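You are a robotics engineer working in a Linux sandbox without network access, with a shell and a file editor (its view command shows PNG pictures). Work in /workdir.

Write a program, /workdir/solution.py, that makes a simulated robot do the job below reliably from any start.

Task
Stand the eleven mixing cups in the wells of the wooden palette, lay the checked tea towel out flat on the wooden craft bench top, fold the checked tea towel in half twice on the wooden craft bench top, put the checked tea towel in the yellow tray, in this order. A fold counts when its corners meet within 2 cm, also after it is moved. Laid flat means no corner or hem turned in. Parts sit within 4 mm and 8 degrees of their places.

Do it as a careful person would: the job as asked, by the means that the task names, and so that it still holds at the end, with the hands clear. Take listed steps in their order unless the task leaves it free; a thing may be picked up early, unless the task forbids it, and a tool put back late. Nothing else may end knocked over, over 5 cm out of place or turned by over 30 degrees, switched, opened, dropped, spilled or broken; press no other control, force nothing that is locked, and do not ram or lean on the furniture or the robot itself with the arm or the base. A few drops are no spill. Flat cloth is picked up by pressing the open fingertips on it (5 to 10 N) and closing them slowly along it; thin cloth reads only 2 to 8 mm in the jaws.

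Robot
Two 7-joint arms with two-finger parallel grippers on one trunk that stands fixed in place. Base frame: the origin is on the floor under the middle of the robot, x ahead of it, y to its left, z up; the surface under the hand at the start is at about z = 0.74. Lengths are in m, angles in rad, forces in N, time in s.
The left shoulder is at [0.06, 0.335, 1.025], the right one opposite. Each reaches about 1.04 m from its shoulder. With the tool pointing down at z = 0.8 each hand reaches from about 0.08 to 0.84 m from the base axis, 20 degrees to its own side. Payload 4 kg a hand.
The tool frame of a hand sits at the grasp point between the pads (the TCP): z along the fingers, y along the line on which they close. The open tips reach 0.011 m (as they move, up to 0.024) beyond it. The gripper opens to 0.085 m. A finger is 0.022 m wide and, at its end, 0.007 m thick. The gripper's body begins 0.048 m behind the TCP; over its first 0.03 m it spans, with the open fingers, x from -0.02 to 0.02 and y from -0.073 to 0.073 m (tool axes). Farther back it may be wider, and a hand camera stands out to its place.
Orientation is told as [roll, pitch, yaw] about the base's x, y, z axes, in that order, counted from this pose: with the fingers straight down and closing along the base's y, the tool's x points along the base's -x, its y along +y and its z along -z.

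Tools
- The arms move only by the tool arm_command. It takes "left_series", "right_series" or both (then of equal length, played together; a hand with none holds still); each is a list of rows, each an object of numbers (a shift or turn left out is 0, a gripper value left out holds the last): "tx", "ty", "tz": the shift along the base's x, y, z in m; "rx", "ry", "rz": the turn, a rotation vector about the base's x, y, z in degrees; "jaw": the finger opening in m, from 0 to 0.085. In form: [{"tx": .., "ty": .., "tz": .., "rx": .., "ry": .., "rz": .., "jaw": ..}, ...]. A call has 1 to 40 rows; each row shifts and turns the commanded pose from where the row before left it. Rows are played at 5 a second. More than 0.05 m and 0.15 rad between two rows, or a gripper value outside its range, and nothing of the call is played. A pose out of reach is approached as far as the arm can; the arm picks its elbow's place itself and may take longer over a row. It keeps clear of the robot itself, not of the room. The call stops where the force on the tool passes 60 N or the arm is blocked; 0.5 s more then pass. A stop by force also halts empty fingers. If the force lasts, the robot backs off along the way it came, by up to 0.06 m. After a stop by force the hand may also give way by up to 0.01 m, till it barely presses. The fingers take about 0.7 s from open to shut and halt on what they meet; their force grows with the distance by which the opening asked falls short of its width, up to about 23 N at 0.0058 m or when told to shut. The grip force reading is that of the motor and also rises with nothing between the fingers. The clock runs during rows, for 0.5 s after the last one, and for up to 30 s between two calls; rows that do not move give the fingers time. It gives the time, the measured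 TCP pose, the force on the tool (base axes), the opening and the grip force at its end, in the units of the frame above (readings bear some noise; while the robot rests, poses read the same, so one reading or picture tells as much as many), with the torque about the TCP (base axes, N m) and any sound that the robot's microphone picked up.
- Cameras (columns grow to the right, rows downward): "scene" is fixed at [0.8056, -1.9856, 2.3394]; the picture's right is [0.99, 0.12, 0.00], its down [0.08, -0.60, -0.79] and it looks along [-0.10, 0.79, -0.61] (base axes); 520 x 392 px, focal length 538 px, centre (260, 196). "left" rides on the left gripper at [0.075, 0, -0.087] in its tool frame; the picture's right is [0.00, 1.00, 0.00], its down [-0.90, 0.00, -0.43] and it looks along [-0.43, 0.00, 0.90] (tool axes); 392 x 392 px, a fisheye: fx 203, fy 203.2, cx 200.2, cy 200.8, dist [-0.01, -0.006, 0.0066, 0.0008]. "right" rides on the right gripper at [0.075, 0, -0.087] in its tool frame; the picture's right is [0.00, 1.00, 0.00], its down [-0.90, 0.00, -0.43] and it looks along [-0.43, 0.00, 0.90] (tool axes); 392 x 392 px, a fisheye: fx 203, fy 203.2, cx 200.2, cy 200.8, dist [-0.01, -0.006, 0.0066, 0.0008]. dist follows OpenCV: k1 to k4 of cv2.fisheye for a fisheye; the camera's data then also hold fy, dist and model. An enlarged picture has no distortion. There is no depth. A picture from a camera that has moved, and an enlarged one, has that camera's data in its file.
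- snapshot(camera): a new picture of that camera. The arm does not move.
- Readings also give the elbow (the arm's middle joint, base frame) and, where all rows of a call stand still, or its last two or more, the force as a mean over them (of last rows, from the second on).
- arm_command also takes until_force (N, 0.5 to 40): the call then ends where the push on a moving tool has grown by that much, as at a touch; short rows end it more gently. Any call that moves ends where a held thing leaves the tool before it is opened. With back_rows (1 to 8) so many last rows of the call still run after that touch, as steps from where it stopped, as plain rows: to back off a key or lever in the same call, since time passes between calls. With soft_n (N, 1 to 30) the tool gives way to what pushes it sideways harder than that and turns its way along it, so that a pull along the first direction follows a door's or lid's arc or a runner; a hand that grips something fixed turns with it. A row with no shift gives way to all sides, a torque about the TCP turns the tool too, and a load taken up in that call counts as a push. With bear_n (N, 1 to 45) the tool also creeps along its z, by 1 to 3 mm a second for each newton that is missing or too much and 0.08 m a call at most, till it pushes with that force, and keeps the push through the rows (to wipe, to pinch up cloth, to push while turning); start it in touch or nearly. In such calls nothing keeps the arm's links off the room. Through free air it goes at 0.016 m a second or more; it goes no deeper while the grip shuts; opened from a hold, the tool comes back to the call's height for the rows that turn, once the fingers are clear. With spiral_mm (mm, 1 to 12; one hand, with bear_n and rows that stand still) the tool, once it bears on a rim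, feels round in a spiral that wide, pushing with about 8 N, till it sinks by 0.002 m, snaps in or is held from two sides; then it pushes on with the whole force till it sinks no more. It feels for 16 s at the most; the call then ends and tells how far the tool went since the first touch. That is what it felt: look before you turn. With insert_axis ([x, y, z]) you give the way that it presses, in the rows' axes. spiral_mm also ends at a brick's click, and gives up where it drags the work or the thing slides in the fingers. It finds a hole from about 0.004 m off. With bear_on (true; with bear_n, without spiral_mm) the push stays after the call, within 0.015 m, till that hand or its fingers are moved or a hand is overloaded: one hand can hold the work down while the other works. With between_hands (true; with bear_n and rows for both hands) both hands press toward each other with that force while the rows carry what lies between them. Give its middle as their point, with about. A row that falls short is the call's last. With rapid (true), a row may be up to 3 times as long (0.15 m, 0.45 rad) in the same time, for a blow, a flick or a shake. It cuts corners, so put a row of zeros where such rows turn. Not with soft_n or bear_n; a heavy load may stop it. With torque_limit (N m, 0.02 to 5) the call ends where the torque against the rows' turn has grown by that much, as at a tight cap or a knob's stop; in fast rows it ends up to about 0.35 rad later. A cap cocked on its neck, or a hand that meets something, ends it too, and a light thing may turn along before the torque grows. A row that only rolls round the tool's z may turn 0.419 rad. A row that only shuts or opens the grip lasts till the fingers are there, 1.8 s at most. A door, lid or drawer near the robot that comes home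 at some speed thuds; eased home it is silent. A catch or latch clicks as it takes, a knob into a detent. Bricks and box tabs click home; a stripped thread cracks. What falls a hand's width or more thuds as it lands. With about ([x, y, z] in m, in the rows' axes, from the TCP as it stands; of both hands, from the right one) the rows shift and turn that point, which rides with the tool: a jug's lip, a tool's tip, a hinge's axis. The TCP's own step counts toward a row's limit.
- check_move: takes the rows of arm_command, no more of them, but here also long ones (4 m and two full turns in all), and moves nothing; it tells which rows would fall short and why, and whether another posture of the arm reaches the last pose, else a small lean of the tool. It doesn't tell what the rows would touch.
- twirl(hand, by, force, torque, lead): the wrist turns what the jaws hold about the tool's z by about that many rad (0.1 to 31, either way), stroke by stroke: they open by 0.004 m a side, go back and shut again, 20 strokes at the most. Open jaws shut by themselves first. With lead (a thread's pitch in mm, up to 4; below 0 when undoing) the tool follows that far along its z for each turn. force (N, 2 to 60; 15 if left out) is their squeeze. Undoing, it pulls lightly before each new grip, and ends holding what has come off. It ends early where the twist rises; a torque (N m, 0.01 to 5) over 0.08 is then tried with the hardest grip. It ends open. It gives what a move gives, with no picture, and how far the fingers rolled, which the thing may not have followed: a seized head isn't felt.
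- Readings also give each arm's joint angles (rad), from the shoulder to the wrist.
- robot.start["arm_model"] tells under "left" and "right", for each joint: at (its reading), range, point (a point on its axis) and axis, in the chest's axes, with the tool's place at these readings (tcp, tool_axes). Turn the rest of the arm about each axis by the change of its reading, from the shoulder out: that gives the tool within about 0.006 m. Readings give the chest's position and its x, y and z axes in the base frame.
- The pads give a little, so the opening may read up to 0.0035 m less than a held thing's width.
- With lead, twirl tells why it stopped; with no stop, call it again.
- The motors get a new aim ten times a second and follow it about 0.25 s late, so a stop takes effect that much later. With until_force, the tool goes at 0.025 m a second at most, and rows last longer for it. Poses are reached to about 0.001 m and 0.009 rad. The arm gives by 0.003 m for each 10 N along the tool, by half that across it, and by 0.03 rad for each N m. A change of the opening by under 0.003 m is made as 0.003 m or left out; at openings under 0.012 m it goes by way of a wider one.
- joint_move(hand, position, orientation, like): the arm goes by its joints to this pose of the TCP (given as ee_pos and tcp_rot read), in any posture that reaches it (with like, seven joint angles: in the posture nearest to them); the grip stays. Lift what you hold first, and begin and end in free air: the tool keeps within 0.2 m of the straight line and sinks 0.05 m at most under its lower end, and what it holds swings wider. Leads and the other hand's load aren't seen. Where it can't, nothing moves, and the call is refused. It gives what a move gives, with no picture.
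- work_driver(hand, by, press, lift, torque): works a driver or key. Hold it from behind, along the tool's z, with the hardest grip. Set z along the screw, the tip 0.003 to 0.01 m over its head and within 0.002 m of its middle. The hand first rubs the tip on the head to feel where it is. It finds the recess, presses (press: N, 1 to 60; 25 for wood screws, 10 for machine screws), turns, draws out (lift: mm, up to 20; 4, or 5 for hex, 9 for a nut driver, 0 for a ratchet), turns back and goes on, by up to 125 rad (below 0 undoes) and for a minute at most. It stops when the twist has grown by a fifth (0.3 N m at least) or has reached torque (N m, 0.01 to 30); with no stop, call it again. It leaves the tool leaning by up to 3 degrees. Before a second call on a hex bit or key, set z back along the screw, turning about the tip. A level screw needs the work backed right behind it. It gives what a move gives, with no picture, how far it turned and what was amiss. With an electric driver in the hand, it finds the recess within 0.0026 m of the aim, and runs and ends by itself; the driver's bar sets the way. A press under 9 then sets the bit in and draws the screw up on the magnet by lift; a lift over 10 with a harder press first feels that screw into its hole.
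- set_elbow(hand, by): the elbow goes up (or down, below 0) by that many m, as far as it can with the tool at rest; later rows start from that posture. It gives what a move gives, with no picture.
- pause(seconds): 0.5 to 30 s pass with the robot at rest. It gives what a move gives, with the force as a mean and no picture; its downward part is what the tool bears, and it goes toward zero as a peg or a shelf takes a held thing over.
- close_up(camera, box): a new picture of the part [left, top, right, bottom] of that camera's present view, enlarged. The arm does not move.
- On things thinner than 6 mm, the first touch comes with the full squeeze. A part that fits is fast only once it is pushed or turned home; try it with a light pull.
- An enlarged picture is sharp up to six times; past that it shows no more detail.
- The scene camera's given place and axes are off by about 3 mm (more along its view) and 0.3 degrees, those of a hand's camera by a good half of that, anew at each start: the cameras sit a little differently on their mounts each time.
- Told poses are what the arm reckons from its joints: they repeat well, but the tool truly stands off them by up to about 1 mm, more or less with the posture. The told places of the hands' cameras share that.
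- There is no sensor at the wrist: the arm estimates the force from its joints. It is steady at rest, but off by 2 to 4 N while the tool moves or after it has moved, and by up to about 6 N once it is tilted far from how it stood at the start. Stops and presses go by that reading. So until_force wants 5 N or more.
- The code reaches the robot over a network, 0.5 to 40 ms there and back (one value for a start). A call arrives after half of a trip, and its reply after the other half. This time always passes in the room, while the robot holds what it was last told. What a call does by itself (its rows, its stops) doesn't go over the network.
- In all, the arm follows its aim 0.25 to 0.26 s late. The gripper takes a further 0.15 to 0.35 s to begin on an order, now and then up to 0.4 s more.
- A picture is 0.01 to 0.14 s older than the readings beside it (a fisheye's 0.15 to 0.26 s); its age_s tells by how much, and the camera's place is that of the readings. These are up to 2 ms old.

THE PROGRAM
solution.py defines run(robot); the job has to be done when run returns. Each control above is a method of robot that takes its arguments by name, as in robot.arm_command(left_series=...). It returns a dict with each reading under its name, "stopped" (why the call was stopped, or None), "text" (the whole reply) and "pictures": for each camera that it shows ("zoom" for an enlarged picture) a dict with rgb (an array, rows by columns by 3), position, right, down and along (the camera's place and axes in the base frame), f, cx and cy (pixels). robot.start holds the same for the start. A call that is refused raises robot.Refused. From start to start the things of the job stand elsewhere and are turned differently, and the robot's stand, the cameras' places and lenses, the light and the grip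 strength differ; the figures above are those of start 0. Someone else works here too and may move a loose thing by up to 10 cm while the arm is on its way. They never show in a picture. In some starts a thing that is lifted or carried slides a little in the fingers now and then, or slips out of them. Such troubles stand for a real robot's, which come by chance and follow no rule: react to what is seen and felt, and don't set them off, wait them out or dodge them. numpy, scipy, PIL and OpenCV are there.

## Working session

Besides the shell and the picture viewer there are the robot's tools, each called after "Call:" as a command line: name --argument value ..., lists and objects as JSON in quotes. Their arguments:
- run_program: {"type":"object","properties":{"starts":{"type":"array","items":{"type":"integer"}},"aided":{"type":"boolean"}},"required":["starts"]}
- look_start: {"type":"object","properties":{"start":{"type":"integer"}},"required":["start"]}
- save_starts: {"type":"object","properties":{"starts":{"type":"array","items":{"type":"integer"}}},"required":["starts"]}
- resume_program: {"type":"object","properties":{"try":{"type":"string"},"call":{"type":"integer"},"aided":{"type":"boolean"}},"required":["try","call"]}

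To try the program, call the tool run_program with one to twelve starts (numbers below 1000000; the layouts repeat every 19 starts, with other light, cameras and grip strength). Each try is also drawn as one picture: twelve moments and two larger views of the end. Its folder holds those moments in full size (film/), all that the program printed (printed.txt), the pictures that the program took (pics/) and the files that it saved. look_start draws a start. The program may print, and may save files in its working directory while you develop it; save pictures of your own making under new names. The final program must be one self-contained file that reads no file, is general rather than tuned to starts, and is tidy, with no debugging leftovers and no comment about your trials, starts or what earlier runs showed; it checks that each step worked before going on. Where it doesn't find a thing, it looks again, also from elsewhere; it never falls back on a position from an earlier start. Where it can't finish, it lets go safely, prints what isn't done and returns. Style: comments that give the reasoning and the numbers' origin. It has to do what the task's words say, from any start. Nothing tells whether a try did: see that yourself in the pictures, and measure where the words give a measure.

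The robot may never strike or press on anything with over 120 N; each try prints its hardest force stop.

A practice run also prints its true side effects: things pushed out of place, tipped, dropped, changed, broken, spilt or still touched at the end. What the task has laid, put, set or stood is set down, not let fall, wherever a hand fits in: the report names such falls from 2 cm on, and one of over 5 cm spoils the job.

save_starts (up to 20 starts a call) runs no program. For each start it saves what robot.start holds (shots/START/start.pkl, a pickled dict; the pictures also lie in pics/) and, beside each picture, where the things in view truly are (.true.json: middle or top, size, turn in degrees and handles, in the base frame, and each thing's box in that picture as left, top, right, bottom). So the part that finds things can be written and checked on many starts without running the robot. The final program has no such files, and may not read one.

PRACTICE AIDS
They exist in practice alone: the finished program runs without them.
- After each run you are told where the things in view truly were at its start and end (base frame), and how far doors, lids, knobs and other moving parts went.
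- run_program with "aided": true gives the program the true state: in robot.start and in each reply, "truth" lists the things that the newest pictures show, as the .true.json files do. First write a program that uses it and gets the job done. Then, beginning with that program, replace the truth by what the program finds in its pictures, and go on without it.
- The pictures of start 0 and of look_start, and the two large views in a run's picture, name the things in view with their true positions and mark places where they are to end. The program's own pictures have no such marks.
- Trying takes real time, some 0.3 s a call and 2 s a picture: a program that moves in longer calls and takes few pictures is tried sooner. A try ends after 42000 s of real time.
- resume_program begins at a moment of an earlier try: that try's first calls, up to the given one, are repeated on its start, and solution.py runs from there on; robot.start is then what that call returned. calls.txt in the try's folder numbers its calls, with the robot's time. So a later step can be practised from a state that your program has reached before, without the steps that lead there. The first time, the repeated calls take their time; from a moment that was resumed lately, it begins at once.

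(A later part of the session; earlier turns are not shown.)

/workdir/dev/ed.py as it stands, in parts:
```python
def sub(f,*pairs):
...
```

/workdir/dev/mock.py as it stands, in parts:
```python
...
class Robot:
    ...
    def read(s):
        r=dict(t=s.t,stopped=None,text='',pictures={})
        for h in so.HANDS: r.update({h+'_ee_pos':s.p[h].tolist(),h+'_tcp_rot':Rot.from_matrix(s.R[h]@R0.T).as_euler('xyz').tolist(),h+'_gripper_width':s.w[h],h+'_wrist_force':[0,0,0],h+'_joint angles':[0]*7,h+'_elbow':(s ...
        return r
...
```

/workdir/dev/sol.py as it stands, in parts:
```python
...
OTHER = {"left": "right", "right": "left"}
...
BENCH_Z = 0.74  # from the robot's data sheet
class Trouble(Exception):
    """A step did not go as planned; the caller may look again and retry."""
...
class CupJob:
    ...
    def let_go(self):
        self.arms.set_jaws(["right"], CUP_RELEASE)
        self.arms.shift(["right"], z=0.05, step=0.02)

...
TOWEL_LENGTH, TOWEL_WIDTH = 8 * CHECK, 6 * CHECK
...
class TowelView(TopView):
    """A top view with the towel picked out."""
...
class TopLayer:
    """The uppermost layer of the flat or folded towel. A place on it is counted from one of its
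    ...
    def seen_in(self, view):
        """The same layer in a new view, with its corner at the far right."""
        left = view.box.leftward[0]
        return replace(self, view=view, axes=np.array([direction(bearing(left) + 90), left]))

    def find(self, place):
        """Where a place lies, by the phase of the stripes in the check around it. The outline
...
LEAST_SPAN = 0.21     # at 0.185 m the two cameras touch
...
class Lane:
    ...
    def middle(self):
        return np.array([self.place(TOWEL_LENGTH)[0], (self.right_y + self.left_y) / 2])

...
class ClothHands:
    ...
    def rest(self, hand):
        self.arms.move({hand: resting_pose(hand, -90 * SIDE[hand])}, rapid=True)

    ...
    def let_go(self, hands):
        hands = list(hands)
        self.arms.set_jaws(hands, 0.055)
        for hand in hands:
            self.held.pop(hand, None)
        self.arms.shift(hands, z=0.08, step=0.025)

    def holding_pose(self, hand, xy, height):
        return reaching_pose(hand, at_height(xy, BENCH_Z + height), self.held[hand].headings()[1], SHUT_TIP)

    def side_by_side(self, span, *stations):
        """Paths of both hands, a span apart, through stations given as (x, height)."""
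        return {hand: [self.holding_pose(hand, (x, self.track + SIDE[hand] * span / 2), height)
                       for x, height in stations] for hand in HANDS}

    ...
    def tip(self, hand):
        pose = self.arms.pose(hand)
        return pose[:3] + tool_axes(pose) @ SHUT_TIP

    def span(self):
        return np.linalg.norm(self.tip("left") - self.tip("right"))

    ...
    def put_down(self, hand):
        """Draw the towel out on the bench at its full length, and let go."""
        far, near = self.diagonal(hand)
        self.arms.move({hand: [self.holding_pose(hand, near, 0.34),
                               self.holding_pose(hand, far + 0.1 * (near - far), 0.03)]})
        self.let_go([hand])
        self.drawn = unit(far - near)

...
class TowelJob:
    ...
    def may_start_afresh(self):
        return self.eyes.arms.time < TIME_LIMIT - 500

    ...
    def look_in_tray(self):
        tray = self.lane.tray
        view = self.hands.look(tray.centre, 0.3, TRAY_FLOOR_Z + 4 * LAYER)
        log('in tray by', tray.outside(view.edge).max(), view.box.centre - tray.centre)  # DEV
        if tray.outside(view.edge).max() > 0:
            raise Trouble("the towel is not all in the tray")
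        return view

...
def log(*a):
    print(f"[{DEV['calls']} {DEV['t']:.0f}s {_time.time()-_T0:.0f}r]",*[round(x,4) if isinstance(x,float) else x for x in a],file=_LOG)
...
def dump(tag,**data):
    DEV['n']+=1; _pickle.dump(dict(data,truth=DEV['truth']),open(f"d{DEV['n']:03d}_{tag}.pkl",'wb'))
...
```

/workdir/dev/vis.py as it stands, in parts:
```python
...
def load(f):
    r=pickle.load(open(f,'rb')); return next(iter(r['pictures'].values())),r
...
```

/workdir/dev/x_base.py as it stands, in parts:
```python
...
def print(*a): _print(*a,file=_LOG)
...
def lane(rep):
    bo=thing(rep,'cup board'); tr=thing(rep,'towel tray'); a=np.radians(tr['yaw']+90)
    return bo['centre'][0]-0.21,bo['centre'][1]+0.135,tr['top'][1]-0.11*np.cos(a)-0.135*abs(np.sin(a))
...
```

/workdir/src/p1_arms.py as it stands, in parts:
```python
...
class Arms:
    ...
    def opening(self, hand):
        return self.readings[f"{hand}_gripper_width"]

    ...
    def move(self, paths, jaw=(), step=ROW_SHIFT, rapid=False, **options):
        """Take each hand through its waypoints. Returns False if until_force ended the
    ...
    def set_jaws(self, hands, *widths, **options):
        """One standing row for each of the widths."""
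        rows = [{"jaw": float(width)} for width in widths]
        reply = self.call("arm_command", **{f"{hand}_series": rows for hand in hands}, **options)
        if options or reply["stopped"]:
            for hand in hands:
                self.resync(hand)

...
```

```bash
cd /workdir; cat src/p0* src/p1*; cat dev/ed.py dev/build.py
```

```text
"""Stand eleven mixing cups in a palette, then spread, fold and put away a tea towel.

Everything is found with the two hand cameras: the scene camera stands somewhere else at
each start and may see next to nothing. Their pictures are projected onto level planes of
known height, which gives metric top views without any depth.

Lengths are in m, forces in N and angles in degrees, unless a comment says otherwise.
"""
import itertools
from contextlib import suppress
from dataclasses import dataclass, replace
from functools import cached_property

import cv2
import numpy as np
from scipy import ndimage
from scipy.optimize import least_squares, minimize
from scipy.spatial.transform import Rotation

HANDS = ("left", "right")
SIDE = {"left": 1, "right": -1}
OTHER = {"left": "right", "right": "left"}
UP = np.array([0.0, 0.0, 1.0])
BENCH_Z = 0.74  # from the robot's data sheet


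class Trouble(Exception):
    """A step did not go as planned; the caller may look again and retry."""


class Slipped(Trouble):
    """What a hand held has left its fingers."""


class OutOfSight(Trouble):
    """A picture does not show what it was taken for."""


def report(trouble):
    print(f"Trying again, because {trouble}.")
    log('TROUBLE', trouble)  # DEV


def unit(vector):
    vector = np.asarray(vector, float)
    return vector / max(np.linalg.norm(vector), 1e-12)


def direction(angle):
    """The level unit vector at this angle from the base's x."""
    return np.array([np.cos(np.radians(angle)), np.sin(np.radians(angle))])


def bearing(vector):
    return float(np.degrees(np.arctan2(vector[1], vector[0])))


def wrap(angle, about=0.0, period=360.0):
    """The equivalent of an angle that lies nearest to `about`."""
    return about + (angle - about + period / 2) % period - period / 2


def cross(a, b):
    return a[0] * b[1] - a[1] * b[0]


def at_height(xy, z):
    xy = np.asarray(xy, float)[..., :2]
    return np.concatenate([xy, np.full(xy.shape[:-1] + (1,), z)], axis=-1)


def climb(score, start, steps):
    """The parameters near `start` at which a score is highest; `steps` are the first strides."""
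    simplex = np.vstack([np.zeros(len(steps)), np.eye(len(steps))])
    best = minimize(lambda x: -score(start + x * steps), simplex[0], method="Nelder-Mead",
                    options={"initial_simplex": simplex, "xatol": 0.03, "fatol": 1.0})
    return start + best.x * steps
# ----------------------------------------------------------------------------------------
# Arms
#
# A pose is [x, y, z, heading, lean about x, lean about y] of the TCP. With no lean the
# fingers point down, the camera sits towards the heading and the jaws close across it.
# The heading is never wrapped, so a path cannot wind the wrist the wrong way round.
# ----------------------------------------------------------------------------------------

SHOULDER = {hand: np.array([0.06, 0.335 * SIDE[hand], 1.025]) for hand in HANDS}
UPPER_ARM, FOREARM, WRIST_TO_TCP = 0.421, 0.314, 0.310  # between the arm model's joints
WRIST_SPANS = 0.265, 0.722  # shoulder to wrist; the elbow's range allows 0.244 to 0.735
FINGER_WIDTH, FINGER_THICKNESS, JAW_MAX = 0.022, 0.007, 0.085
CAMERA_IN_TOOL = np.array([0.075, 0.0, -0.087])
ROW_KEYS = ("tx", "ty", "tz", "rx", "ry", "rz")
ROW_SHIFT, ROW_TURN, CALL_ROWS = 0.04, 8.3, 40  # inside arm_command's limits


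def tip_length(opening):
    """How far the fingertips reach beyond the TCP: they swing on an arc, fitted to the
    data sheet's 0.024 m when shut and 0.011 m when open."""
    return 0.024 - 0.055 + np.sqrt(0.055 ** 2 - (opening / 2 - 0.007) ** 2)


SHUT_TIP = (0.0, 0.0, tip_length(0.0))


def tool_axes(pose):
    lean = Rotation.from_rotvec([pose[4], pose[5], 0.0], degrees=True)
    turn = Rotation.from_euler("z", pose[3], degrees=True)
    return (lean * turn).as_matrix() @ np.diag([1.0, -1.0, -1.0])


def tool_pose(point, heading, lean=0.0, towards=None, offset=(0.0, 0.0, 0.0)):
    """The pose that puts `offset` (tool frame) at `point`, with the fingers swung by `lean`
    from straight down towards a bearing (by default the heading)."""
    x, y = lean * direction(heading if towards is None else towards)
    pose = np.array([0.0, 0.0, 0.0, heading, y, -x])
    pose[:3] = np.asarray(point, float) - tool_axes(pose) @ np.asarray(offset, float)
    return pose


def pose_of(position, axes, near_heading):
    """The pose that has these tool axes."""
    up = -axes[:, 2]
    lean = unit([-up[1], up[0], 0.0]) * np.arccos(np.clip(up[2], -1.0, 1.0))
    heading = bearing(Rotation.from_rotvec(-lean).apply(axes[:, 0]))
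    return np.array([*position, wrap(heading, near_heading), *np.degrees(lean[:2])])


def shifted(pose, x=0.0, y=0.0, z=0.0):
    return pose + np.array([x, y, z, 0.0, 0.0, 0.0])


def azimuth(hand, point):
    """The heading at which the last joint is in the middle of its range."""
    return bearing(np.asarray(point)[:2] - SHOULDER[hand][:2])


def wrist_offset(hand, pose):
    return pose[:3] - WRIST_TO_TCP * tool_axes(pose)[:, 2] - SHOULDER[hand]


def elbow_offset(wrist):
    """Where the elbow is when it points upward; both as seen from the shoulder."""
    span, along = np.linalg.norm(wrist), unit(wrist)
    cosine = min((UPPER_ARM ** 2 + span ** 2 - FOREARM ** 2) / (2 * UPPER_ARM * span), 1.0)
    return UPPER_ARM * (cosine * along + np.sqrt(1 - cosine ** 2) * unit(UP - along[2] * along))


def wrist_angles(hand, pose):
    """With the elbow up: how far the wrist is bent, and how far its last joint is turned."""
    wrist = wrist_offset(hand, pose)
    x, y, z = unit(wrist - elbow_offset(wrist)) @ tool_axes(pose)
    return bearing((z, np.hypot(x, y))), wrap(bearing((x, y)), pose[3] - azimuth(hand, pose))


def in_reach(hand, pose):
    """Whether elbow and wrist stay short of their ends; the wrist's is at 117 degrees."""
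    span = np.linalg.norm(wrist_offset(hand, pose))
    return WRIST_SPANS[0] < span < WRIST_SPANS[1] and wrist_angles(hand, pose)[0] < 109


def clearance(poses):
    """The gap between the two arms, whose own guard lets the cameras touch. Each arm is a
    chain of balls of 0.045 m radius; the one for the camera reaches 0.095 m from the axis."""
    balls = []
    for hand, pose in poses.items():
        wrist = wrist_offset(hand, pose)
        palm, camera = pose[:3] + [[0.0, 0.0, -0.05], [0.05, 0.0, -0.1]] @ tool_axes(pose).T
        joints = [palm, SHOULDER[hand] + wrist, SHOULDER[hand] + elbow_offset(wrist), SHOULDER[hand]]
        balls.append(np.vstack([camera, *(np.linspace(a, b, 12) for a, b in zip(joints, joints[1:]))]))
    return np.linalg.norm(balls[0][:, None] - balls[1], axis=-1).min() - 2 * 0.045


def drawn_in(hand, pose):
    """The nearest pose that the elbow's range allows: the straight way between two poses in
    reach may leave it."""
    wrist = wrist_offset(hand, pose)
    return shifted(pose, *(unit(wrist) * np.clip(np.linalg.norm(wrist), *WRIST_SPANS) - wrist))


def reaching_pose(hand, point, heading, offset):
    """A pose in free air, leaning away from the shoulder no more than the reach demands."""
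    for lean in sorted(range(-40, 65, 5), key=abs):
        pose = tool_pose(point, heading, lean, azimuth(hand, point), offset)
        if in_reach(hand, pose):
            return pose
    raise Trouble(f"the {hand} hand cannot reach {np.round(point, 2)}")


class Arms:
    """Absolute moves on top of arm_command's relative rows."""

    def __init__(self, robot):
        self.robot = robot
        self.readings = robot.start
        self.aim = {}      # the commanded pose, which the robot does not tell
        self.samples = {}  # how many readings that estimate rests on
        self.still = True
        if "t" not in self.readings: self.readings = robot.pause(seconds=0.5)  # DEV
        for hand in HANDS:
            self.resync(hand, 0.0)

    def call(self, control, **arguments):
        try:
            reply = getattr(self.robot, control)(**arguments)
        except self.robot.Refused as refusal:
            raise Trouble(f"{control} was refused: {refusal}") from refusal
        if "t" in reply:
            self.readings, self.still = reply, control == "pause"
        dev_call(control, arguments, reply)  # DEV
        return reply

    @property
    def time(self):
        return self.readings["t"]

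    def opening(self, hand):
        return self.readings[f"{hand}_gripper_width"]

    def force(self, hand): return np.array(self.readings[f"{hand}_wrist_force"])  # DEV
    def pose(self, hand, near_heading=None):
        """The measured pose."""
        told = Rotation.from_euler("xyz", self.readings[f"{hand}_tcp_rot"]).as_matrix()
        return pose_of(self.readings[f"{hand}_ee_pos"], told @ np.diag([-1.0, 1.0, -1.0]),
                       self.aim[hand][3] if near_heading is None else near_heading)

    def resync(self, hand, near_heading=None):
        self.aim[hand] = self.pose(hand, near_heading)
        self.samples[hand] = 0

    def rows(self, paths, shift, turn):
        """Rows through the hands' waypoints, in step, and the pose that each row aims at."""
        aims = {hand: [self.aim[hand]] for hand in paths}
        for waypoints in zip(*(np.atleast_2d(path) for path in paths.values())):
            legs = [goal - aims[hand][-1] for hand, goal in zip(paths, waypoints)]
            need = max(max(np.linalg.norm(leg[:3]) / shift,
                           (abs(leg[3]) + np.linalg.norm(leg[4:])) / turn) for leg in legs)
            for hand, goal in zip(paths, waypoints):
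                poses = np.linspace(aims[hand][-1], goal, int(need) + 2)[1:]
                aims[hand].extend(drawn_in(hand, pose) for pose in poses)
        rows = {hand: [] for hand in paths}
        for hand, poses in aims.items():
            for a, b in zip(poses, poses[1:]):
                swing = Rotation.from_matrix(tool_axes(b) @ tool_axes(a).T)
                values = [*(b - a)[:3], *swing.as_rotvec(degrees=True)]
                rows[hand].append(dict(zip(ROW_KEYS, map(float, values))))
        return rows, aims

    def can_move(self, paths):
        rows, _ = self.rows(paths, 0.3, 45.0)
        reply = self.call("check_move", **{f"{hand}_series": rows[hand] for hand in paths})
        return not any("would fall short" in key for key in reply)

    def move(self, paths, jaw=(), step=ROW_SHIFT, rapid=False, **options):
        """Take each hand through its waypoints. Returns False if until_force ended the
        move, and raises Trouble if anything else kept a hand from arriving."""
        # Rapid rows turn no faster than others, since that would swing the elbow out.
        rows, aims = self.rows(paths, 2.5 * step if rapid else step, ROW_TURN)
        if rapid:
            options["rapid"] = True
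            for hand in paths:
                self.raise_elbow(hand)
        for hand in paths:
            widths = jaw.get(hand, ()) if isinstance(jaw, dict) else jaw
            for row, width in zip(rows[hand], np.atleast_1d(widths)):
                row["jaw"] = float(width)
        for first in range(0, len(next(iter(rows.values()))), CALL_ROWS):
            part = {f"{hand}_series": rows[hand][first:first + CALL_ROWS] for hand in paths}
            reply = self.call("arm_command", **part, **options)
            why = reply["stopped"] or next((f"{key}: {reply[key]}" for key in reply
                                            if "out of reach" in key), None)
            if why:
                for hand in paths:
                    passed = np.array(aims[hand][first:first + CALL_ROWS + 1])[:, 3]
                    self.resync(hand, (passed.min() + passed.max()) / 2)
                if "as much as was asked" in why:
                    return False
                raise (Slipped if "left the tool" in why else Trouble)(why)
        for hand in paths:
            if "bear_n" in options:  # the tool has crept off the path
                self.samples[hand] = 0
            # Readings scatter by 1 mm about the commanded pose, so they are averaged.
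            goal = aims[hand][-1]
            self.samples[hand] = min(self.samples[hand] + 1, 6)
            self.aim[hand] = goal + (self.pose(hand, goal[3]) - goal) / self.samples[hand]
        return True

    def elbow_drift(self, hand):
        """The elbow drifts as the arm picks its own posture, and a wall may stand 0.2 m beside it."""
        upright = SHOULDER[hand] + elbow_offset(wrist_offset(hand, self.pose(hand)))
        return np.linalg.norm(self.readings[f"{hand}_elbow"] - upright)

    def raise_elbow(self, hand, tolerance=0.08):
        if self.elbow_drift(hand) > tolerance:
            log('  elbow', hand, self.elbow_drift(hand))  # DEV
            self.call("set_elbow", hand=hand, by=0.1)

    def shift(self, hands, x=0.0, y=0.0, z=0.0, **options):
        return self.move({hand: shifted(self.aim[hand], x, y, z) for hand in hands}, **options)

    def set_jaws(self, hands, *widths, **options):
        """One standing row for each of the widths."""
        rows = [{"jaw": float(width)} for width in widths]
        reply = self.call("arm_command", **{f"{hand}_series": rows for hand in hands}, **options)
        if options or reply["stopped"]:
            for hand in hands:
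                self.resync(hand)

    def settle(self):
        """Pictures are 0.25 s old, and that long before a move ends the hand is still under way."""
        if not self.still:
            self.call("pause", seconds=0.7)

    def is_contorted(self, hand):
        """Whether the wrist has bent through straight, which turns its range round, or the elbow
        is so far down that the shoulder may be at the end of its range."""
        return np.cos(self.readings[f"{hand}_joint angles"][4]) < -0.5 or self.elbow_drift(hand) > 0.15

    def go_home(self, hand):
        """Into a known posture, elbow up and every rolling joint near the middle of its
        range: the arms may start with the wrist wound almost to either of its ends."""
        self.call("joint_move", hand=hand, position=[0.42, 0.335 * SIDE[hand], 1.08],
                  orientation=[0.0, 0.0, np.pi], like=[0.0, 0.2, 0.0, 1.6, 0.0, 1.3, 0.0])
        self.resync(hand, 0.0)
def sub(f,*pairs):
    import glob
    f=glob.glob('/workdir/src/'+f+'*')[0] if not f.startswith('dev') else '/workdir/'+f; s=open(f).read()
    for a,b in zip(pairs[::2],pairs[1::2]):
        if isinstance(a,tuple):
            assert s.count(a[0])==1,(f,a[0],s.count(a[0])); i=s.index(a[0]); j=s.index(a[1],i+1) if a[1] else len(s); s=s[:i]+b+s[j:]
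        else:
            assert s.count(a)==1,(f,a,s.count(a)); s=s.replace(a,b)
    open(f,'w').write(s)
import sys,glob
parts=[open(f).read().strip('\n') for f in sorted(glob.glob('/workdir/src/p*.py'))]
s='\n\n\n'.join(parts)+'\n'
if sys.argv[1:]==['final']:
    s=''.join(l for l in s.splitlines(True) if not l.rstrip().endswith('# DEV'))
else:
    open('/workdir/dev/sol.py','w').write(s+open('/workdir/dev/hooks.py').read().replace("open('log.txt','a',buffering=1)","__import__('sys').stdout"))
    s+=open('/workdir/dev/hooks.py').read()+''.join(open(f).read() for f in sys.argv[1:])
compile(s,'solution.py','exec')
open('/workdir/solution.py','w').write(s)
```

```bash
cd /workdir; cat dev/est_data.py dev/folds.py dev/y3.py; ls runs/084_start749 | head -30; grep -n "" runs/084_start749/log.txt | cut -c1-220 | head -80
```

```text
# cache the views of each fold attempt: python3 dev/est_data.py RUN
import sys,pickle,os; sys.path.insert(0,'/workdir/dev')
from folds import *
import sol as so
so.log=lambda *a:None; so.dev_gap=lambda *a:None
def view_at(d,call,z,before=False):
    F={int(f.split('_')[-1][:-4]):f for f in glob.glob(d+'/v*_towel_*.jpg')}
    c=max(k for k in F if k<=call); D=pickle.load(open(d+'/d'+os.path.basename(F[c])[1:4]+'_towel.pkl','rb'))
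    return so.TowelView(D['pictures'],D['low'],D['high'],D['edge_x'],z)
def labels(a):
    C=a['res'][0][1]; H=a['Tcarried'][0]; F=a['flat']
    sides=[np.linalg.norm(F[(i+1)%4]-F[i]) for i in range(4)]
    k=int(np.argmin([sides[0]+sides[2],sides[1]+sides[3]])); h1,h2=[k,k+1],[k+2,(k+3)%4]
    top,low=(h1,h2) if H[h1,0].mean()>H[h2,0].mean() else (h2,h1)
    tl,tr=sorted(top,key=lambda i:-C[i,1]); bl,br=sorted(low,key=lambda i:-C[i,1])
    return [bl,tl,tr,br]
def best_layer(view,size):
    # the stripe senses that fit best stand in for the tracked ones
    def score(st):
        L=so.TopLayer(view,None,np.array(st),np.array(size)).seen_in(view)
        p=np.array(size)/2; return np.linalg.norm(L.find(p)-view.centre),L
    return min((score(st) for st in so.itertools.product((1,-1),repeat=2)),key=lambda q:q[0])[1]
if __name__=='__main__':
    out=[]
    for a in A:
        if not a['res']: continue
        o=labels(a); r=dict(name=f"{a['start']}@{a['call']}",flat=view_at(a['dir'],a['call'],so.CLOTH_Z),flatC=a['flat'][o])
        r['strip']=view_at(a['dir'],a['res'][0][0],so.CLOTH_Z+so.LAYER); r['stripC']=a['res'][0][1][o]; r['packets']=[]
        seen=set()
        for n,C,s in a['res']:
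            if ('share 0.2' in s or 'share 0.3' in s) and n not in seen:
                seen.add(n); tray=len(seen)>2
                r['packets'].append((view_at(a['dir'],n,so.TRAY_FLOOR_Z+4*so.LAYER if tray else so.CLOTH_Z+3*so.LAYER),C[o]))
        out.append(r)
    for r in out:
        for v in [r['flat'],r['strip']]+[p[0] for p in r['packets']]:
            for k in ('redness','yellowness','brightness'): delattr(v,k)
    pickle.dump(out,open(f'/tmp/est_{run}.pkl','wb'))
    print(len(out))
# table of every fold attempt: true corner offsets after fold 1, fold 2, carry
import sys,glob,re,ast,numpy as np
run=sys.argv[1]; A=[]
for d in sorted(glob.glob(f'/workdir/runs/{run}_start*')):
    L=open(d+'/log.txt').read().replace('array','').splitlines(); C=None; a=None; tags={}
    for l in L:
        m=re.match(r'\[(\d+) (\d+)s (\d+)r\] (.*)',l)
        if not m: continue
        n,t,s=int(m[1]),int(m[2]),m[4]
        q=re.search(r'TRUE (\w*) (\[\[.*\]\])',s)
        if q:
            C=np.array(ast.literal_eval(q[2]))*1000
            if a is not None and q[1]: a.setdefault('T'+q[1],[]).append(C)
            if a is not None and a.get('wait'): a[a.pop('wait')]=C
        if '== fold 1' in s: a=dict(start=d[-3:],dir=d,call=n,t=t,flat=C,f1=s,res=[],notes=[]); A.append(a)
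        if a is None: continue
        if 'FLAT' in s or '== unravel' in s or '== by hem' in s or '== smooth' in s: a=None; continue
        if s.startswith('RESULT ['): a['res'].append((n,C,s))
        if 'RESULT est' in s: a.setdefault('est',[]).append(float(s.split()[-1]))
        if 'strip longer' in s: a['strip']=s
        if s.strip().startswith('corners ['): a['wait']='gripped'; a['op']=s
        if s.strip().startswith('over ['): a['wait']='over'; a['ov']=s
        if 'TROUBLE' in s or '!!' in s: a['notes'].append(s[:60])
        if 'VARIANT depth3' in s: a['depth']=s.split()[-1]
        if s.strip().startswith('ridge') and 'ridge' not in a: a['ridge']=s
def order(C):
    """indices: top-left, low-left, top-right, low-right from the hanging/strip state"""
    i=np.argsort(-C[:,1]); l,r=i[:2],i[2:]
    return l,r
if __name__=='__main__':
  for a in A:
    if not a['res']: print(a['start'],a['call'],'no strip',a['notes'][:1]); continue
    C=a['res'][0][1]; l,r=order(C); H=a['Tcarried'][0]
    # the far one while hanging is on top
    tl,bl=l[np.argsort(-C[l,2]-0.01*H[l,0])]; tr=[k for k in r if abs(k-tl) in(1,3)][0]; br=[k for k in r if k!=tr][0]; a['idx']=tl,bl,tr,br
    f=lambda v:'(%3d %3d %2d)'%tuple(v)
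    s=f"{a['start']} {a['call']:4d} {a['f1'][10:14]} hang L{f(H[bl]-H[tl])} R{f(H[br]-H[tr])} | low-top L{f(C[bl]-C[tl])} R{f(C[br]-C[tr])} {a.get('strip','')[8:]}"
    print(s)
    P=[x for x in a['res'] if 'share 0.2' in x[2] or 'share 0.3' in x[2]]
    if P:
        for tag,k in(('   packet',0),('   tray  ',2)):
            if len(P)>k:
                C=P[k][1]; D=np.linalg.norm(C[:,None]-C,axis=-1).max(); o=C[tr]
                print(f"       {tag} {P[k][0]:4d} gap {D:3.0f} est {a['est'][k]:4.1f}  1st{f(C[bl]-o)} 2nd{f(C[tl]-o)} 4th{f(C[br]-o)}",a.get('depth','') if k else a.get('op','')[9:],a['notes'] if not k and len(a['notes'])>1 else '')

_run=run
def run(robot):
    import traceback
    DEV['budget']=BUDGET
    try:
        _run(robot); log('JOB END')
        while _time.time()-_T0<BUDGET-2200 and DEV['t']<1500: DEV['towel'].do()
    except OutOfTime: log('END budget')
    except Exception: log('CRASH',traceback.format_exc()); raise
BUDGET=6000
calls.txt
d001_survey.pkl
d002_cup.pkl
d003_cup.pkl
d004_cup.pkl
d005_cup.pkl
d006_cup.pkl
d007_cup.pkl
d008_cup.pkl
d009_cup.pkl
d010_cup.pkl
d011_cup.pkl
d012_cup.pkl
d013_cup.pkl
d014_cup.pkl
d015_cup.pkl
d016_cup.pkl
d017_cup.pkl
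d018_cup.pkl
d019_cup.pkl
d020_cup.pkl
d021_cup.pkl
d022_cup.pkl
d023_cup.pkl
d024_cup.pkl
d025_cup.pkl
d026_cup.pkl
d027_cup.pkl
d028_cup.pkl
d029_cup.pkl
1:[3 9s 11r] cast right [0.0038 0.0222]
2:[6 18s 21r] cast left [0.051  0.0494]
3:[10 21s 24r] green board Rectangle(centre=array([ 0.558 , -0.4777]), angle=0.0, size=(0.34199993896484376, 0.26249993896484375))
4:[13 24s 28r] green board Rectangle(centre=array([ 0.5587, -0.4791]), angle=-0.3097076416015625, size=(0.3419787902832031, 0.2630718688964844))
5:[20 28s 35r] wells 11 [  0.6496  -0.4814 -90.0728   0.9901] 0.9854
6:[27 35s 43r] wells 11 [  0.6501  -0.478  -90.047    0.9891] 0.9883
7:[27 35s 43r] mount error [-0.0017 -0.0002  0.0021]
8:[30 40s 48r] green board Rectangle(centre=array([ 0.5602, -0.4791]), angle=0.0, size=(0.342, 0.264))
9:[34 44s 54r]     fit [ 0.41  -0.394] Cup(centre=array([ 0.4129, -0.3954,  0.7635]), tilt=1.0703453175849558, towards=130.6511501987174) 1.49
10:[35 44s 55r]     fit [ 0.414 -0.584] Cup(centre=array([ 0.4176, -0.5785,  0.7634]), tilt=1.1219875428935744, towards=-131.07016929431057) 1.43
11:[36 44s 56r]     fit [ 0.415 -0.515] Cup(centre=array([ 0.418 , -0.5125,  0.7641]), tilt=1.2339164078880738, towards=163.40188752093758) 1.48
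12:[37 44s 57r]     fit [ 0.415 -0.446] Cup(centre=array([ 0.417 , -0.4462,  0.7609]), tilt=1.269007699735341, towards=141.30065694042977) 1.45
13:[38 44s 58r]     fit [ 0.469 -0.602] Cup(centre=array([ 0.4686, -0.5973,  0.7641]), tilt=1.0158222659830973, towards=-102.4024728572204) 1.44
14:[39 44s 58r]     fit [ 0.473 -0.549] Cup(centre=array([ 0.4726, -0.547 ,  0.76  ]), tilt=4.806200187590273, towards=39.012765325859576) 1.49
15:[40 44s 59r]     fit [ 0.473 -0.481] Cup(centre=array([ 0.4737, -0.4799,  0.7617]), tilt=2.781671749153624, towards=122.03893481958184) 1.41
16:[41 44s 60r]     fit [ 0.475 -0.414] Cup(centre=array([ 0.4718, -0.4117,  0.7581]), tilt=7.515556856644938, towards=-20.99451255322552) 1.55
17:[42 44s 61r]     fit [ 0.531 -0.584] Cup(centre=array([ 0.5298, -0.5787,  0.763 ]), tilt=0.5088656362267987, towards=-89.16396488296832) 1.37
18:[43 44s 61r]     fit [ 0.535 -0.467] Cup(centre=array([ 0.5333, -0.4668,  0.7595]), tilt=5.395418955837413, towards=26.659688076401352) 1.33
19:[44 44s 62r]     fit [ 0.541 -0.355] Cup(centre=array([ 0.5389, -0.3585,  0.7633]), tilt=0.42882933018502045, towards=-124.68383456520002) 1.22
20:[44 44s 62r] survey 11 0 []
21:[47 50s 67r]     fit [ 0.539 -0.359] Cup(centre=array([ 0.5381, -0.3585,  0.7623]), tilt=0.9715418041391655, towards=165.98469013904244) 1.41
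22:[47 50s 67r] take CupGrip(cup=Cup(centre=array([ 0.5388, -0.3585,  0.764 ]), tilt=0.0, towards=0.0), heading=0, lean=0, righted=0.0)
23:[47 50s 67r]   ERR [-0.2  0.5  0. ] 0 0
24:[50 55s 73r]   holds 0.0331
25:[53 60s 83r]   inserted [-0.0002 -0.0006  0.0004 -0.2058 -0.1146  0.0004] [-1.2 -0.1  0. ]
26:[57 64s 89r]     fit [ 0.698 -0.558] Cup(centre=array([ 0.6964, -0.5578,  0.7669]), tilt=0.8985884929146948, towards=-28.619455487433548) 1.52
27:[57 64s 89r]   seated [-0.     -0.0002]
28:[57 64s 89r]   ERR [-0.3  1.1  0. ] 0 0
29:[60 67s 92r]     fit [ 0.534 -0.466] Cup(centre=array([ 0.533 , -0.4665,  0.7625]), tilt=0.9519238682144723, towards=169.3474625922655) 1.47
30:[60 67s 92r] take CupGrip(cup=Cup(centre=array([ 0.5335, -0.4665,  0.764 ]), tilt=0.0, towards=0.0), heading=0, lean=0, righted=0.0)
31:[60 67s 92r]   ERR [-0.5  0.5  0. ] 0 0
32:[63 71s 98r]   holds 0.0336
33:[66 76s 106r]   inserted [ 0.0007  0.0003  0.0002  0.3778 -0.1153  0.1138] [-0.9 -0.6  0.6]
34:[70 79s 110r]     fit [ 0.698 -0.506] Cup(centre=array([ 0.6967, -0.5054,  0.7669]), tilt=1.1234421788325881, towards=-2.1712529252636203) 1.53
35:[70 79s 110r]   seated [0.0003 0.0004]
36:[70 79s 110r]   ERR [0.1 0.6 0. ] 0 0
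37:[73 82s 114r]     fit [ 0.53  -0.579] Cup(centre=array([ 0.529 , -0.5785,  0.7622]), tilt=1.170779613170149, towards=162.16562351716513) 1.52
38:[73 82s 114r] take CupGrip(cup=Cup(centre=array([ 0.5297, -0.5785,  0.764 ]), tilt=0.0, towards=0.0), heading=0, lean=0, righted=0.0)
39:[73 82s 114r]   ERR [-0.3  0.5  0. ] 0 0
40:[76 88s 120r]   holds 0.0336
41:[79 94s 129r]   inserted [-0.0002 -0.0005  0.     -0.0907  0.2861 -0.2296] [-0.5 -0.3  0.3]
42:[83 97s 134r]     fit [ 0.698 -0.454] Cup(centre=array([ 0.6977, -0.4538,  0.7678]), tilt=0.5019722076334752, towards=-154.7175548972868) 1.39
43:[83 97s 134r]   seated [ 0.0004 -0.0001]
44:[83 97s 134r]   ERR [0.2 0.2 0. ] 0 0
45:[86 100s 137r]     fit [ 0.474 -0.546] Cup(centre=array([ 0.4736, -0.5457,  0.7633]), tilt=1.1409274469403028, towards=-158.56659796968702) 1.48
46:[86 100s 137r] take CupGrip(cup=Cup(centre=array([ 0.4736, -0.5456,  0.764 ]), tilt=0.0, towards=0.0), heading=45, lean=0, righted=0.0)
47:[86 100s 137r]   ERR [-0.4  0.4  0. ] 0 0
48:[89 105s 144r]   holds 0.0331
49:[92 111s 154r]   inserted [ 0.0003  0.0003 -0.0005  0.206   0.115  -0.1142] [ 0.  -0.7 -0.7]
50:[96 114s 159r]     fit [ 0.698 -0.402] Cup(centre=array([ 0.6971, -0.4011,  0.7665]), tilt=1.5250660000686855, towards=26.499465309868555) 1.38
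51:[96 114s 159r]   seated [0.0008 0.0007]
52:[96 114s 159r]   ERR [-0.3  1.   0. ] 0 0
53:[99 117s 163r]     fit [ 0.474 -0.413] Cup(centre=array([ 0.4729, -0.4135,  0.7626]), tilt=0.7725717750218254, towards=144.9462526048441) 1.39
54:[99 117s 163r] take CupGrip(cup=Cup(centre=array([ 0.4734, -0.4134,  0.764 ]), tilt=0.0, towards=0.0), heading=0, lean=0, righted=0.0)
55:[99 117s 163r]   ERR [-0.6  0.6  0. ] 0 0
56:[102 122s 168r]   holds 0.0336
57:[105 127s 175r]   inserted [-0.0002 -0.0002 -0.0001 -0.3206  0.1725  0.1136] [-0.4  1.1 -0.3]
58:[109 131s 180r]     fit [ 0.65  -0.532] Cup(centre=array([ 0.6498, -0.5312,  0.7679]), tilt=0.43065685129954506, towards=113.60554759380659) 1.36
59:[109 131s 180r]   seated [0.0006 0.0006]
60:[109 131s 180r]   ERR [-0.7  0.9  0. ] 0 0
61:[112 134s 184r]     fit [ 0.474 -0.479] Cup(centre=array([ 0.473 , -0.4793,  0.7627]), tilt=0.9662205844753072, towards=157.8818589549257) 1.42
62:[112 134s 184r] take CupGrip(cup=Cup(centre=array([ 0.4735, -0.4792,  0.764 ]), tilt=0.0, towards=0.0), heading=0, lean=0, righted=0.0)
63:[112 134s 184r]   ERR [-0.5  0.8  0. ] 0 0
64:[115 138s 190r]   holds 0.0336
65:[118 143s 197r]   inserted [ 0.0005  0.0003  0.0002 -0.206  -0.115  -0.1142] [-1.3  0.   0.6]
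66:[122 146s 202r]     fit [ 0.65 -0.48] Cup(centre=array([ 0.6496, -0.4794,  0.7683]), tilt=0.4960254208325312, towards=86.38549985358115) 1.42
67:[122 146s 202r]   seated [0.0001 0.0003]
68:[122 146s 202r]   ERR [-0.   0.7  0. ] 0 0
69:[125 149s 206r]     fit [ 0.469 -0.598] Cup(centre=array([ 0.4681, -0.5974,  0.763 ]), tilt=0.7223858089275178, towards=166.41730786860694) 1.41
70:[125 149s 206r] take CupGrip(cup=Cup(centre=array([ 0.4685, -0.5974,  0.764 ]), tilt=0.0, towards=0.0), heading=0, lean=0, righted=0.0)
71:[125 149s 206r]   ERR [-0.5  0.6  0. ] 0 0
72:[128 155s 212r]   holds 0.0336
73:[131 161s 221r]   inserted [ 0.0007  0.0001 -0.0002  0.0913  0.      0.    ] [ 0.4 -0.7  0.6]
74:[135 164s 227r]     fit [ 0.65  -0.428] Cup(centre=array([ 0.6511, -0.4273,  0.7689]), tilt=1.7777724490015336, towards=152.21043061551515) 1.32
75:[135 164s 227r]   seated [0.0009 0.0006]
76:[135 164s 227r]   ERR [-0.2  0.9  0. ] 0 0
77:[138 168s 231r]     fit [ 0.418 -0.512] Cup(centre=array([ 0.4174, -0.5126,  0.7634]), tilt=0.9404141157628826, towards=155.20483155883807) 1.48
78:[138 168s 231r] take CupGrip(cup=Cup(centre=array([ 0.4175, -0.5125,  0.764 ]), tilt=0.0, towards=0.0), heading=0, lean=0, righted=0.0)
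79:[138 168s 231r]   ERR [-0.5  0.5  0. ] 0 0
80:[141 173s 236r]   holds 0.0336
```

```bash
cd /workdir; cp -r src src_bak24; cat > /tmp/e1.py <<'EOF'
import sys; sys.path.insert(0,'/workdir/dev')
from ed import sub
sub('p0','''def report(trouble):''','''class Stuck(Trouble):
    """Further tries would change nothing."""


def report(trouble):''')
sub('p7',
'''        self.arms.move({hand: [self.holding_pose(hand, near, 0.34),
                               self.holding_pose(hand, far + 0.1 * (near - far), 0.03)]})''',
'''        self.arms.move({hand: [self.holding_pose(hand, far + share * (near - far), height)
                               for share, height in ((0.85, 0.34), (0.1, 0.03))]})''',
('    def hang(self, way, span):','        halfway = {hand'),
'''    def laying_start(self, way):
        """The x at which the towel hangs before it is laid away from the robot (1) or towards it."""
        return self.lane.middle[0] + (-0.24 if way > 0 else 0.27)

    def hang(self, span, x):
        """Lift the towel clear with both hands. They swing into line about their middle, so
        that they keep their distance."""
        paths = self.side_by_side(span, (self.lane.middle[0], 0.25), (x, TOWEL_LENGTH))
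''',
'''        """Hang the towel and draw it taut; returns a span at which it is just slack again."""
        self.hang(way, max(self.span() - 0.015, LEAST_SPAN))
''','''        """Hang the towel and draw it taut; returns a span at which it is just slack again. That
        may pull it out of a hand, so it is done far from the bench's edges."""
        self.hang(max(self.span() - 0.015, LEAST_SPAN), self.lane.middle[0])
''',
'''        return max(self.span() - 0.012, LEAST_SPAN)
''','''        span = max(self.span() - 0.012, LEAST_SPAN)
        self.arms.move(self.side_by_side(span, (self.lane.middle[0], TOWEL_LENGTH),
                                         (self.laying_start(way), TOWEL_LENGTH)))
        return span
''')
sub('p8','        hands.hang(way, span)\n','        hands.hang(span, hands.laying_start(way))\n',
('def recover(hands):','    for hand in filter(hands.arms.is_contorted'),
'''def recover(hands):
    """After a failed step, free the hands. Returns whether the towel had to be put down. The
    last hand never opens up high, since a last corner in its jaws reads next to nothing."""
    hanging = False
    if hands.held:
        hands.arms.set_jaws(hands.held, 0, 0)
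    for hand in sorted(hands.held, key=hands.arms.opening):
        if len(hands.held) == 2 or hands.tip(hand)[2] < BENCH_Z + 0.05:
            hands.let_go([hand])
        else:
            hanging = hands.arms.opening(hand) > 0.0005
            hands.rest(OTHER[hand])
            hands.put_down(hand)
''','    return bool(hanging)\n','    return hanging\n',
'misses < 12:','misses < 18:',
'''    raise Trouble("the towel does not lie flat")''','''    raise Stuck("the towel does not lie flat")''')
sub('p9','                if not self.may_start_afresh():\n                    print(f"Leaving','                if isinstance(trouble, Stuck) or not self.may_start_afresh():\n                    print(f"Leaving')
EOF
python3 /tmp/e1.py && python3 dev/build.py dev/y3.py
grep -n -A12 "stretched" runs/084_start749/log.txt | tail -40 | cut -c1-260; grep -h "RESULT\|strip longer" runs/084_start752/log.txt | cut -c1-260; cat dev/hooks.py
```

```text
[445 602s 1954r] RESULT [13. 19.] share 0.52 body [6. 3.] box [ 8. 13.]
[445 602s 1954r]   strip longer -0.0 shorter 5.3 skew 2.9
[480 655s 2189r] RESULT standing -5.7 flat 13.4 est 13.4
[480 655s 2189r] RESULT [ 2. 10. 12.] share 0.257 body [3. 2.] box [4. 6.]
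[537 728s 2553r] RESULT standing -5.1 flat 8.4 est 8.4
[537 728s 2553r] RESULT [ 2.  7. 11.] share 0.25 body [ 0. -0.] box [2. 2.]
[840 1160s 4263r] RESULT [ 8. 16.] share 0.512 body [4. 1.] box [ 6. 11.]
[840 1160s 4263r]   strip longer -1.4 shorter 0.1 skew 0.6
[874 1211s 4522r] RESULT standing -4.6 flat 18.7 est 18.7
[874 1211s 4522r] RESULT [ 14.  35. 102.] share 0.258 body [ 6. -3.] box [18.  3.]
[933 1284s 4900r] RESULT standing -2.1 flat 23.8 est 23.8
[933 1284s 4900r] RESULT [ 12.  35. 103.] share 0.257 body [ 7. -6.] box [19.  1.]
# ---- dev hooks ----
import time as _time, pickle as _pickle
_T0=_time.time(); _LOG=open('log.txt','a',buffering=1); DEV=dict(t=0,calls=0,truth=[],n=0)
np.set_printoptions(precision=4,suppress=True,linewidth=200,legacy='1.25')
def log(*a):
    print(f"[{DEV['calls']} {DEV['t']:.0f}s {_time.time()-_T0:.0f}r]",*[round(x,4) if isinstance(x,float) else x for x in a],file=_LOG)
def dev_call(c,args,r):
    DEV['calls']+=1; DEV['t']=r.get('t',DEV['t'])
    if r.get('truth'): DEV['truth']=r['truth']
    x=[f'{k}: {v}' for k,v in r.items() if 'out of reach' in k or 'fall short' in k or 'sound' in k or 'hear' in k]
    if r.get('left_elbow',[0,0])[1]>max(DEV.get('el',0)+0.02,0.40): DEV['el']=r['left_elbow'][1]; log('  ELBOW y',DEV['el'])
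    if r['stopped'] or x and c!='set_elbow': log('  !!',c,(r['stopped'] or '')[:110],*[s[:200] for s in x])
def true_thing(name):
    return next((t for t in DEV['truth'] if name in t['name']),None)
def log_towel(tag=''):
    t=true_thing('tea towel')
    if t: log('  TRUE',tag,t['own_corners'],t['lies_open'],t['top_z'])
def dump(tag,**data):
    DEV['n']+=1; _pickle.dump(dict(data,truth=DEV['truth']),open(f"d{DEV['n']:03d}_{tag}.pkl",'wb'))
def show(tag,view,lines=(),texts=()):
    DEV['n']+=1; im=view.rgb[...,::-1].copy()
    px=lambda p: np.round((np.asarray(p)[...,:2]-view.low)[...,::-1]/view.cell).astype(np.int32)
    for pts,col in lines: cv2.polylines(im,[px(pts)],False,col,1,cv2.LINE_AA)
    for p,s in texts:
        for col,th in(((0,0,0),3),((255,255,255),1)): cv2.putText(im,s,tuple(int(v) for v in np.minimum(px(p)+4,[im.shape[1]-8*len(s),im.shape[0]-3])),0,0.45,col,th)
    cv2.imwrite(f"v{DEV['n']:03d}_{tag}_{DEV['calls']}.jpg",im)
def scene_shot(arms,p,r=0.3):
    try: scene_shot_(arms,p,r)
    except Exception as e: log('no scene shot',repr(e)[:60])
def scene_shot_(arms,p,r=0.3):
    if 'sc' not in DEV: DEV['sc']=arms.robot.start['pictures'].get('scene') or arms.call('snapshot',camera='scene')['pictures']['scene']
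    c=DEV['sc']; u,v=project(c,p); w=c['f']*r/camera_coordinates(c,p)[2]
    rep=arms.call('close_up',camera='scene',box=[float(x) for x in(max(0,u-w*1.3),max(0,v-w),min(520,u+w*1.3),min(392,v+w))])
    DEV['n']+=1; cv2.imwrite(f"v{DEV['n']:03d}_scene_{DEV['calls']}.jpg",rep['pictures']['zoom']['rgb'][...,::-1])
def hand_shot(arms,h,tag,box=(110,130,290,310)):
    rep=arms.call('close_up',camera=h,box=np.clip(box,0,392).tolist())
    DEV['n']+=1; cv2.imwrite(f"v{DEV['n']:03d}_{tag}_{DEV['calls']}.jpg",rep['pictures']['zoom']['rgb'][...,::-1])
def dev_towel(view,pictures,lane,tag='towel'):
    dump(tag,pictures=pictures,low=view.low,high=view.xy[-1,-1],edge_x=lane.edge_x); DEV['n']-=1
    C=view.corners; t=true_thing('tea towel')
    L=[([k.point+0.02*k.hems[0],k.point,k.point+0.02*k.hems[1]],(0,160,0) if k.real else (0,255,255)) for k in C]
    L+=[([e.point+0.006*e.hems[1] for e in h.ends],(255,128,0)) for h in view.hems]
    if t: L+=[([np.array(q[:2])+0.004*direction(a) for a in range(0,361,45)],(255,0,0)) for q in t['own_corners']]
    show(tag,view,L,[(k.point,f'{k.stripes.count(1)}:{k.misfit:.2f}') for k in C if k.misfit<0.45])
    log('look',[(k.point.round(3).tolist(),k.stripes.count(1),round(k.misfit,2)) for k in C if k.misfit<0.45],'hems',list({(id(h.ends[0])):round(h.length/CHECK,1) for h in view.hems[::-1]}.values())); log_towel()
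import os as _os
START=int(__import__('re').findall(r'start(\d+)',_os.getcwd())[0]) if 'start' in _os.getcwd() else -1
RNG=np.random.default_rng(abs(START))
class OutOfTime(Exception): pass
def dev_budget():
    if _time.time()-_T0>DEV.get('budget',1e9): raise OutOfTime()
def true_cups(): return [t for t in DEV['truth'] if 'mixing' in t['name']]
def dev_true_cup(cup):
    T=sorted(true_cups(),key=lambda t:np.linalg.norm(t['centre']-cup.centre))
    if T: log('  ERR',((cup.centre-T[0]['centre'])*1000).round(1),round(cup.tilt),T[0]['tilt'])
def dev_gap(view,body,box):
    t=true_thing('tea towel'); g=None
    if t:
        C=np.array(t['own_corners']); D=np.linalg.norm(C[:,None]-C,axis=-1)*1000; g=np.sort(D[np.triu_indices(4,1)]).round()[[0,1] if view.share>0.4 else [0,2,5]]
    log('RESULT',g,'share',round(view.share,3),'body',(body*1000).round(),'box',(box*1000).round())
def dev_cups_result(eyes,cups):
    if not DEV['truth']: return log('CUPS done')
    eyes.snapshot('right'); tp=true_thing('palette')
    W=well_centres(Rectangle(np.array(tp['centre'][:2]),tp['yaw'],PALETTE_SIZE) if tp else cups.palette); T=true_cups()
    log('CUPS',len(T),bool(tp),max(np.linalg.norm(t['centre'][:2]-W,axis=1).min() for t in T),sorted({t['centre'][2] for t in T}),max(t['tilt'] for t in T))
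def both_shots(arms,tag):
    for h in HANDS: hand_shot(arms,h,tag,(100,120,300,320))
    log_towel(tag)
OPT=dict(depth=[0.04,0.05],leans=[(35,15,0,-10,-15),(42,32,22,17,15)])
_S=[727,728,730,731,733,738,740,742,743,745,746,747]
PICK=dict(depth={s:i%2 for i,s in enumerate(_S)},leans={s:i//2%2 for i,s in enumerate(_S)})
def dev_choice(k):
    o=OPT[k]; v=o[PICK[k][START] if START in PICK.get(k,{}) else RNG.integers(len(o))]
    if len(o)>1: log('  VARIANT',k,v)
    return v
def dev_tips(view,heights):
    t=true_thing('tea towel'); z=None
    if t:
        C=np.array(t['own_corners']); z=[round(1000*C[np.argmin(np.linalg.norm(C[:,:2]-c.point,axis=1)),2]-741) for c in view.outer_corners]
    log('  TIPS',(1000*np.array(heights)).round(1),z)
```

```bash
cd /workdir; cat > dev/ed2.py <<'EOF'
# cache strip and packet views with true corners: python3 dev/ed2.py RUN
import sys,pickle,os,glob,re,ast,numpy as np; sys.path.insert(0,'/workdir/dev')
import sol as so
so.log=lambda *a:None; so.dev_gap=lambda *a:None
def best_layer(view,size):
    def score(st):
        L=so.TopLayer(view,None,np.array(st),np.array(size)).seen_in(view)
        p=np.array(size)/2; return np.linalg.norm(L.find(p)-view.centre),L
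    return min((score(st) for st in so.itertools.product((1,-1),repeat=2)),key=lambda q:q[0])[1]
if __name__=='__main__':
  for run in sys.argv[1:]:
    out=[]
    for d in sorted(glob.glob(f'/workdir/runs/{run}_start*')):
        F={int(f.split('_')[-1][:-4]):f for f in glob.glob(d+'/v*_towel_*.jpg')}; tray=-99; seen=set(); st=None
        for l in open(d+'/log.txt').read().splitlines():
            m=re.match(r'\[(\d+) (\d+)s (\d+)r\] (.*)',l)
            if not m: continue
            n,s=int(m[1]),m[4]
            if s.startswith('in tray by'): tray=n
            if s.startswith('RESULT standing'): st=float(s.split()[2])
            if s.startswith('RESULT ['):
                c=max(k for k in F if k<=n)
                if c in seen: continue
                seen.add(c)
                D=pickle.load(open(d+'/d'+os.path.basename(F[c])[1:4]+'_towel.pkl','rb'))
                share=float(s.split('share')[1].split()[0]); strip=share>0.4
                z=so.CLOTH_Z+so.LAYER if strip else so.TRAY_FLOOR_Z+4*so.LAYER if tray==c else so.PACKET_Z
                v=so.TowelView(D['pictures'],D['low'],D['high'],D['edge_x'],z)
                for k in ('redness','yellowness','brightness'): delattr(v,k)
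                t=[t for t in D['truth'] if 'tea towel' in t['name']]
                out.append(dict(name=f'{d[-3:]}@{c}',view=v,strip=strip,tray=tray==c,C=np.array(t[0]['own_corners'])*1000 if t else None,standing=None if strip else st))
    pickle.dump(out,open(f'/tmp/v_{run}.pkl','wb')); print(run,len(out))
EOF
(time python3 dev/ed2.py 084 083) & (python3 dev/ed2.py 081); wait
```

```text
084 55
083 18
081 102
real	0m5.274s
user	0m4.069s
sys	0m0.740s
```

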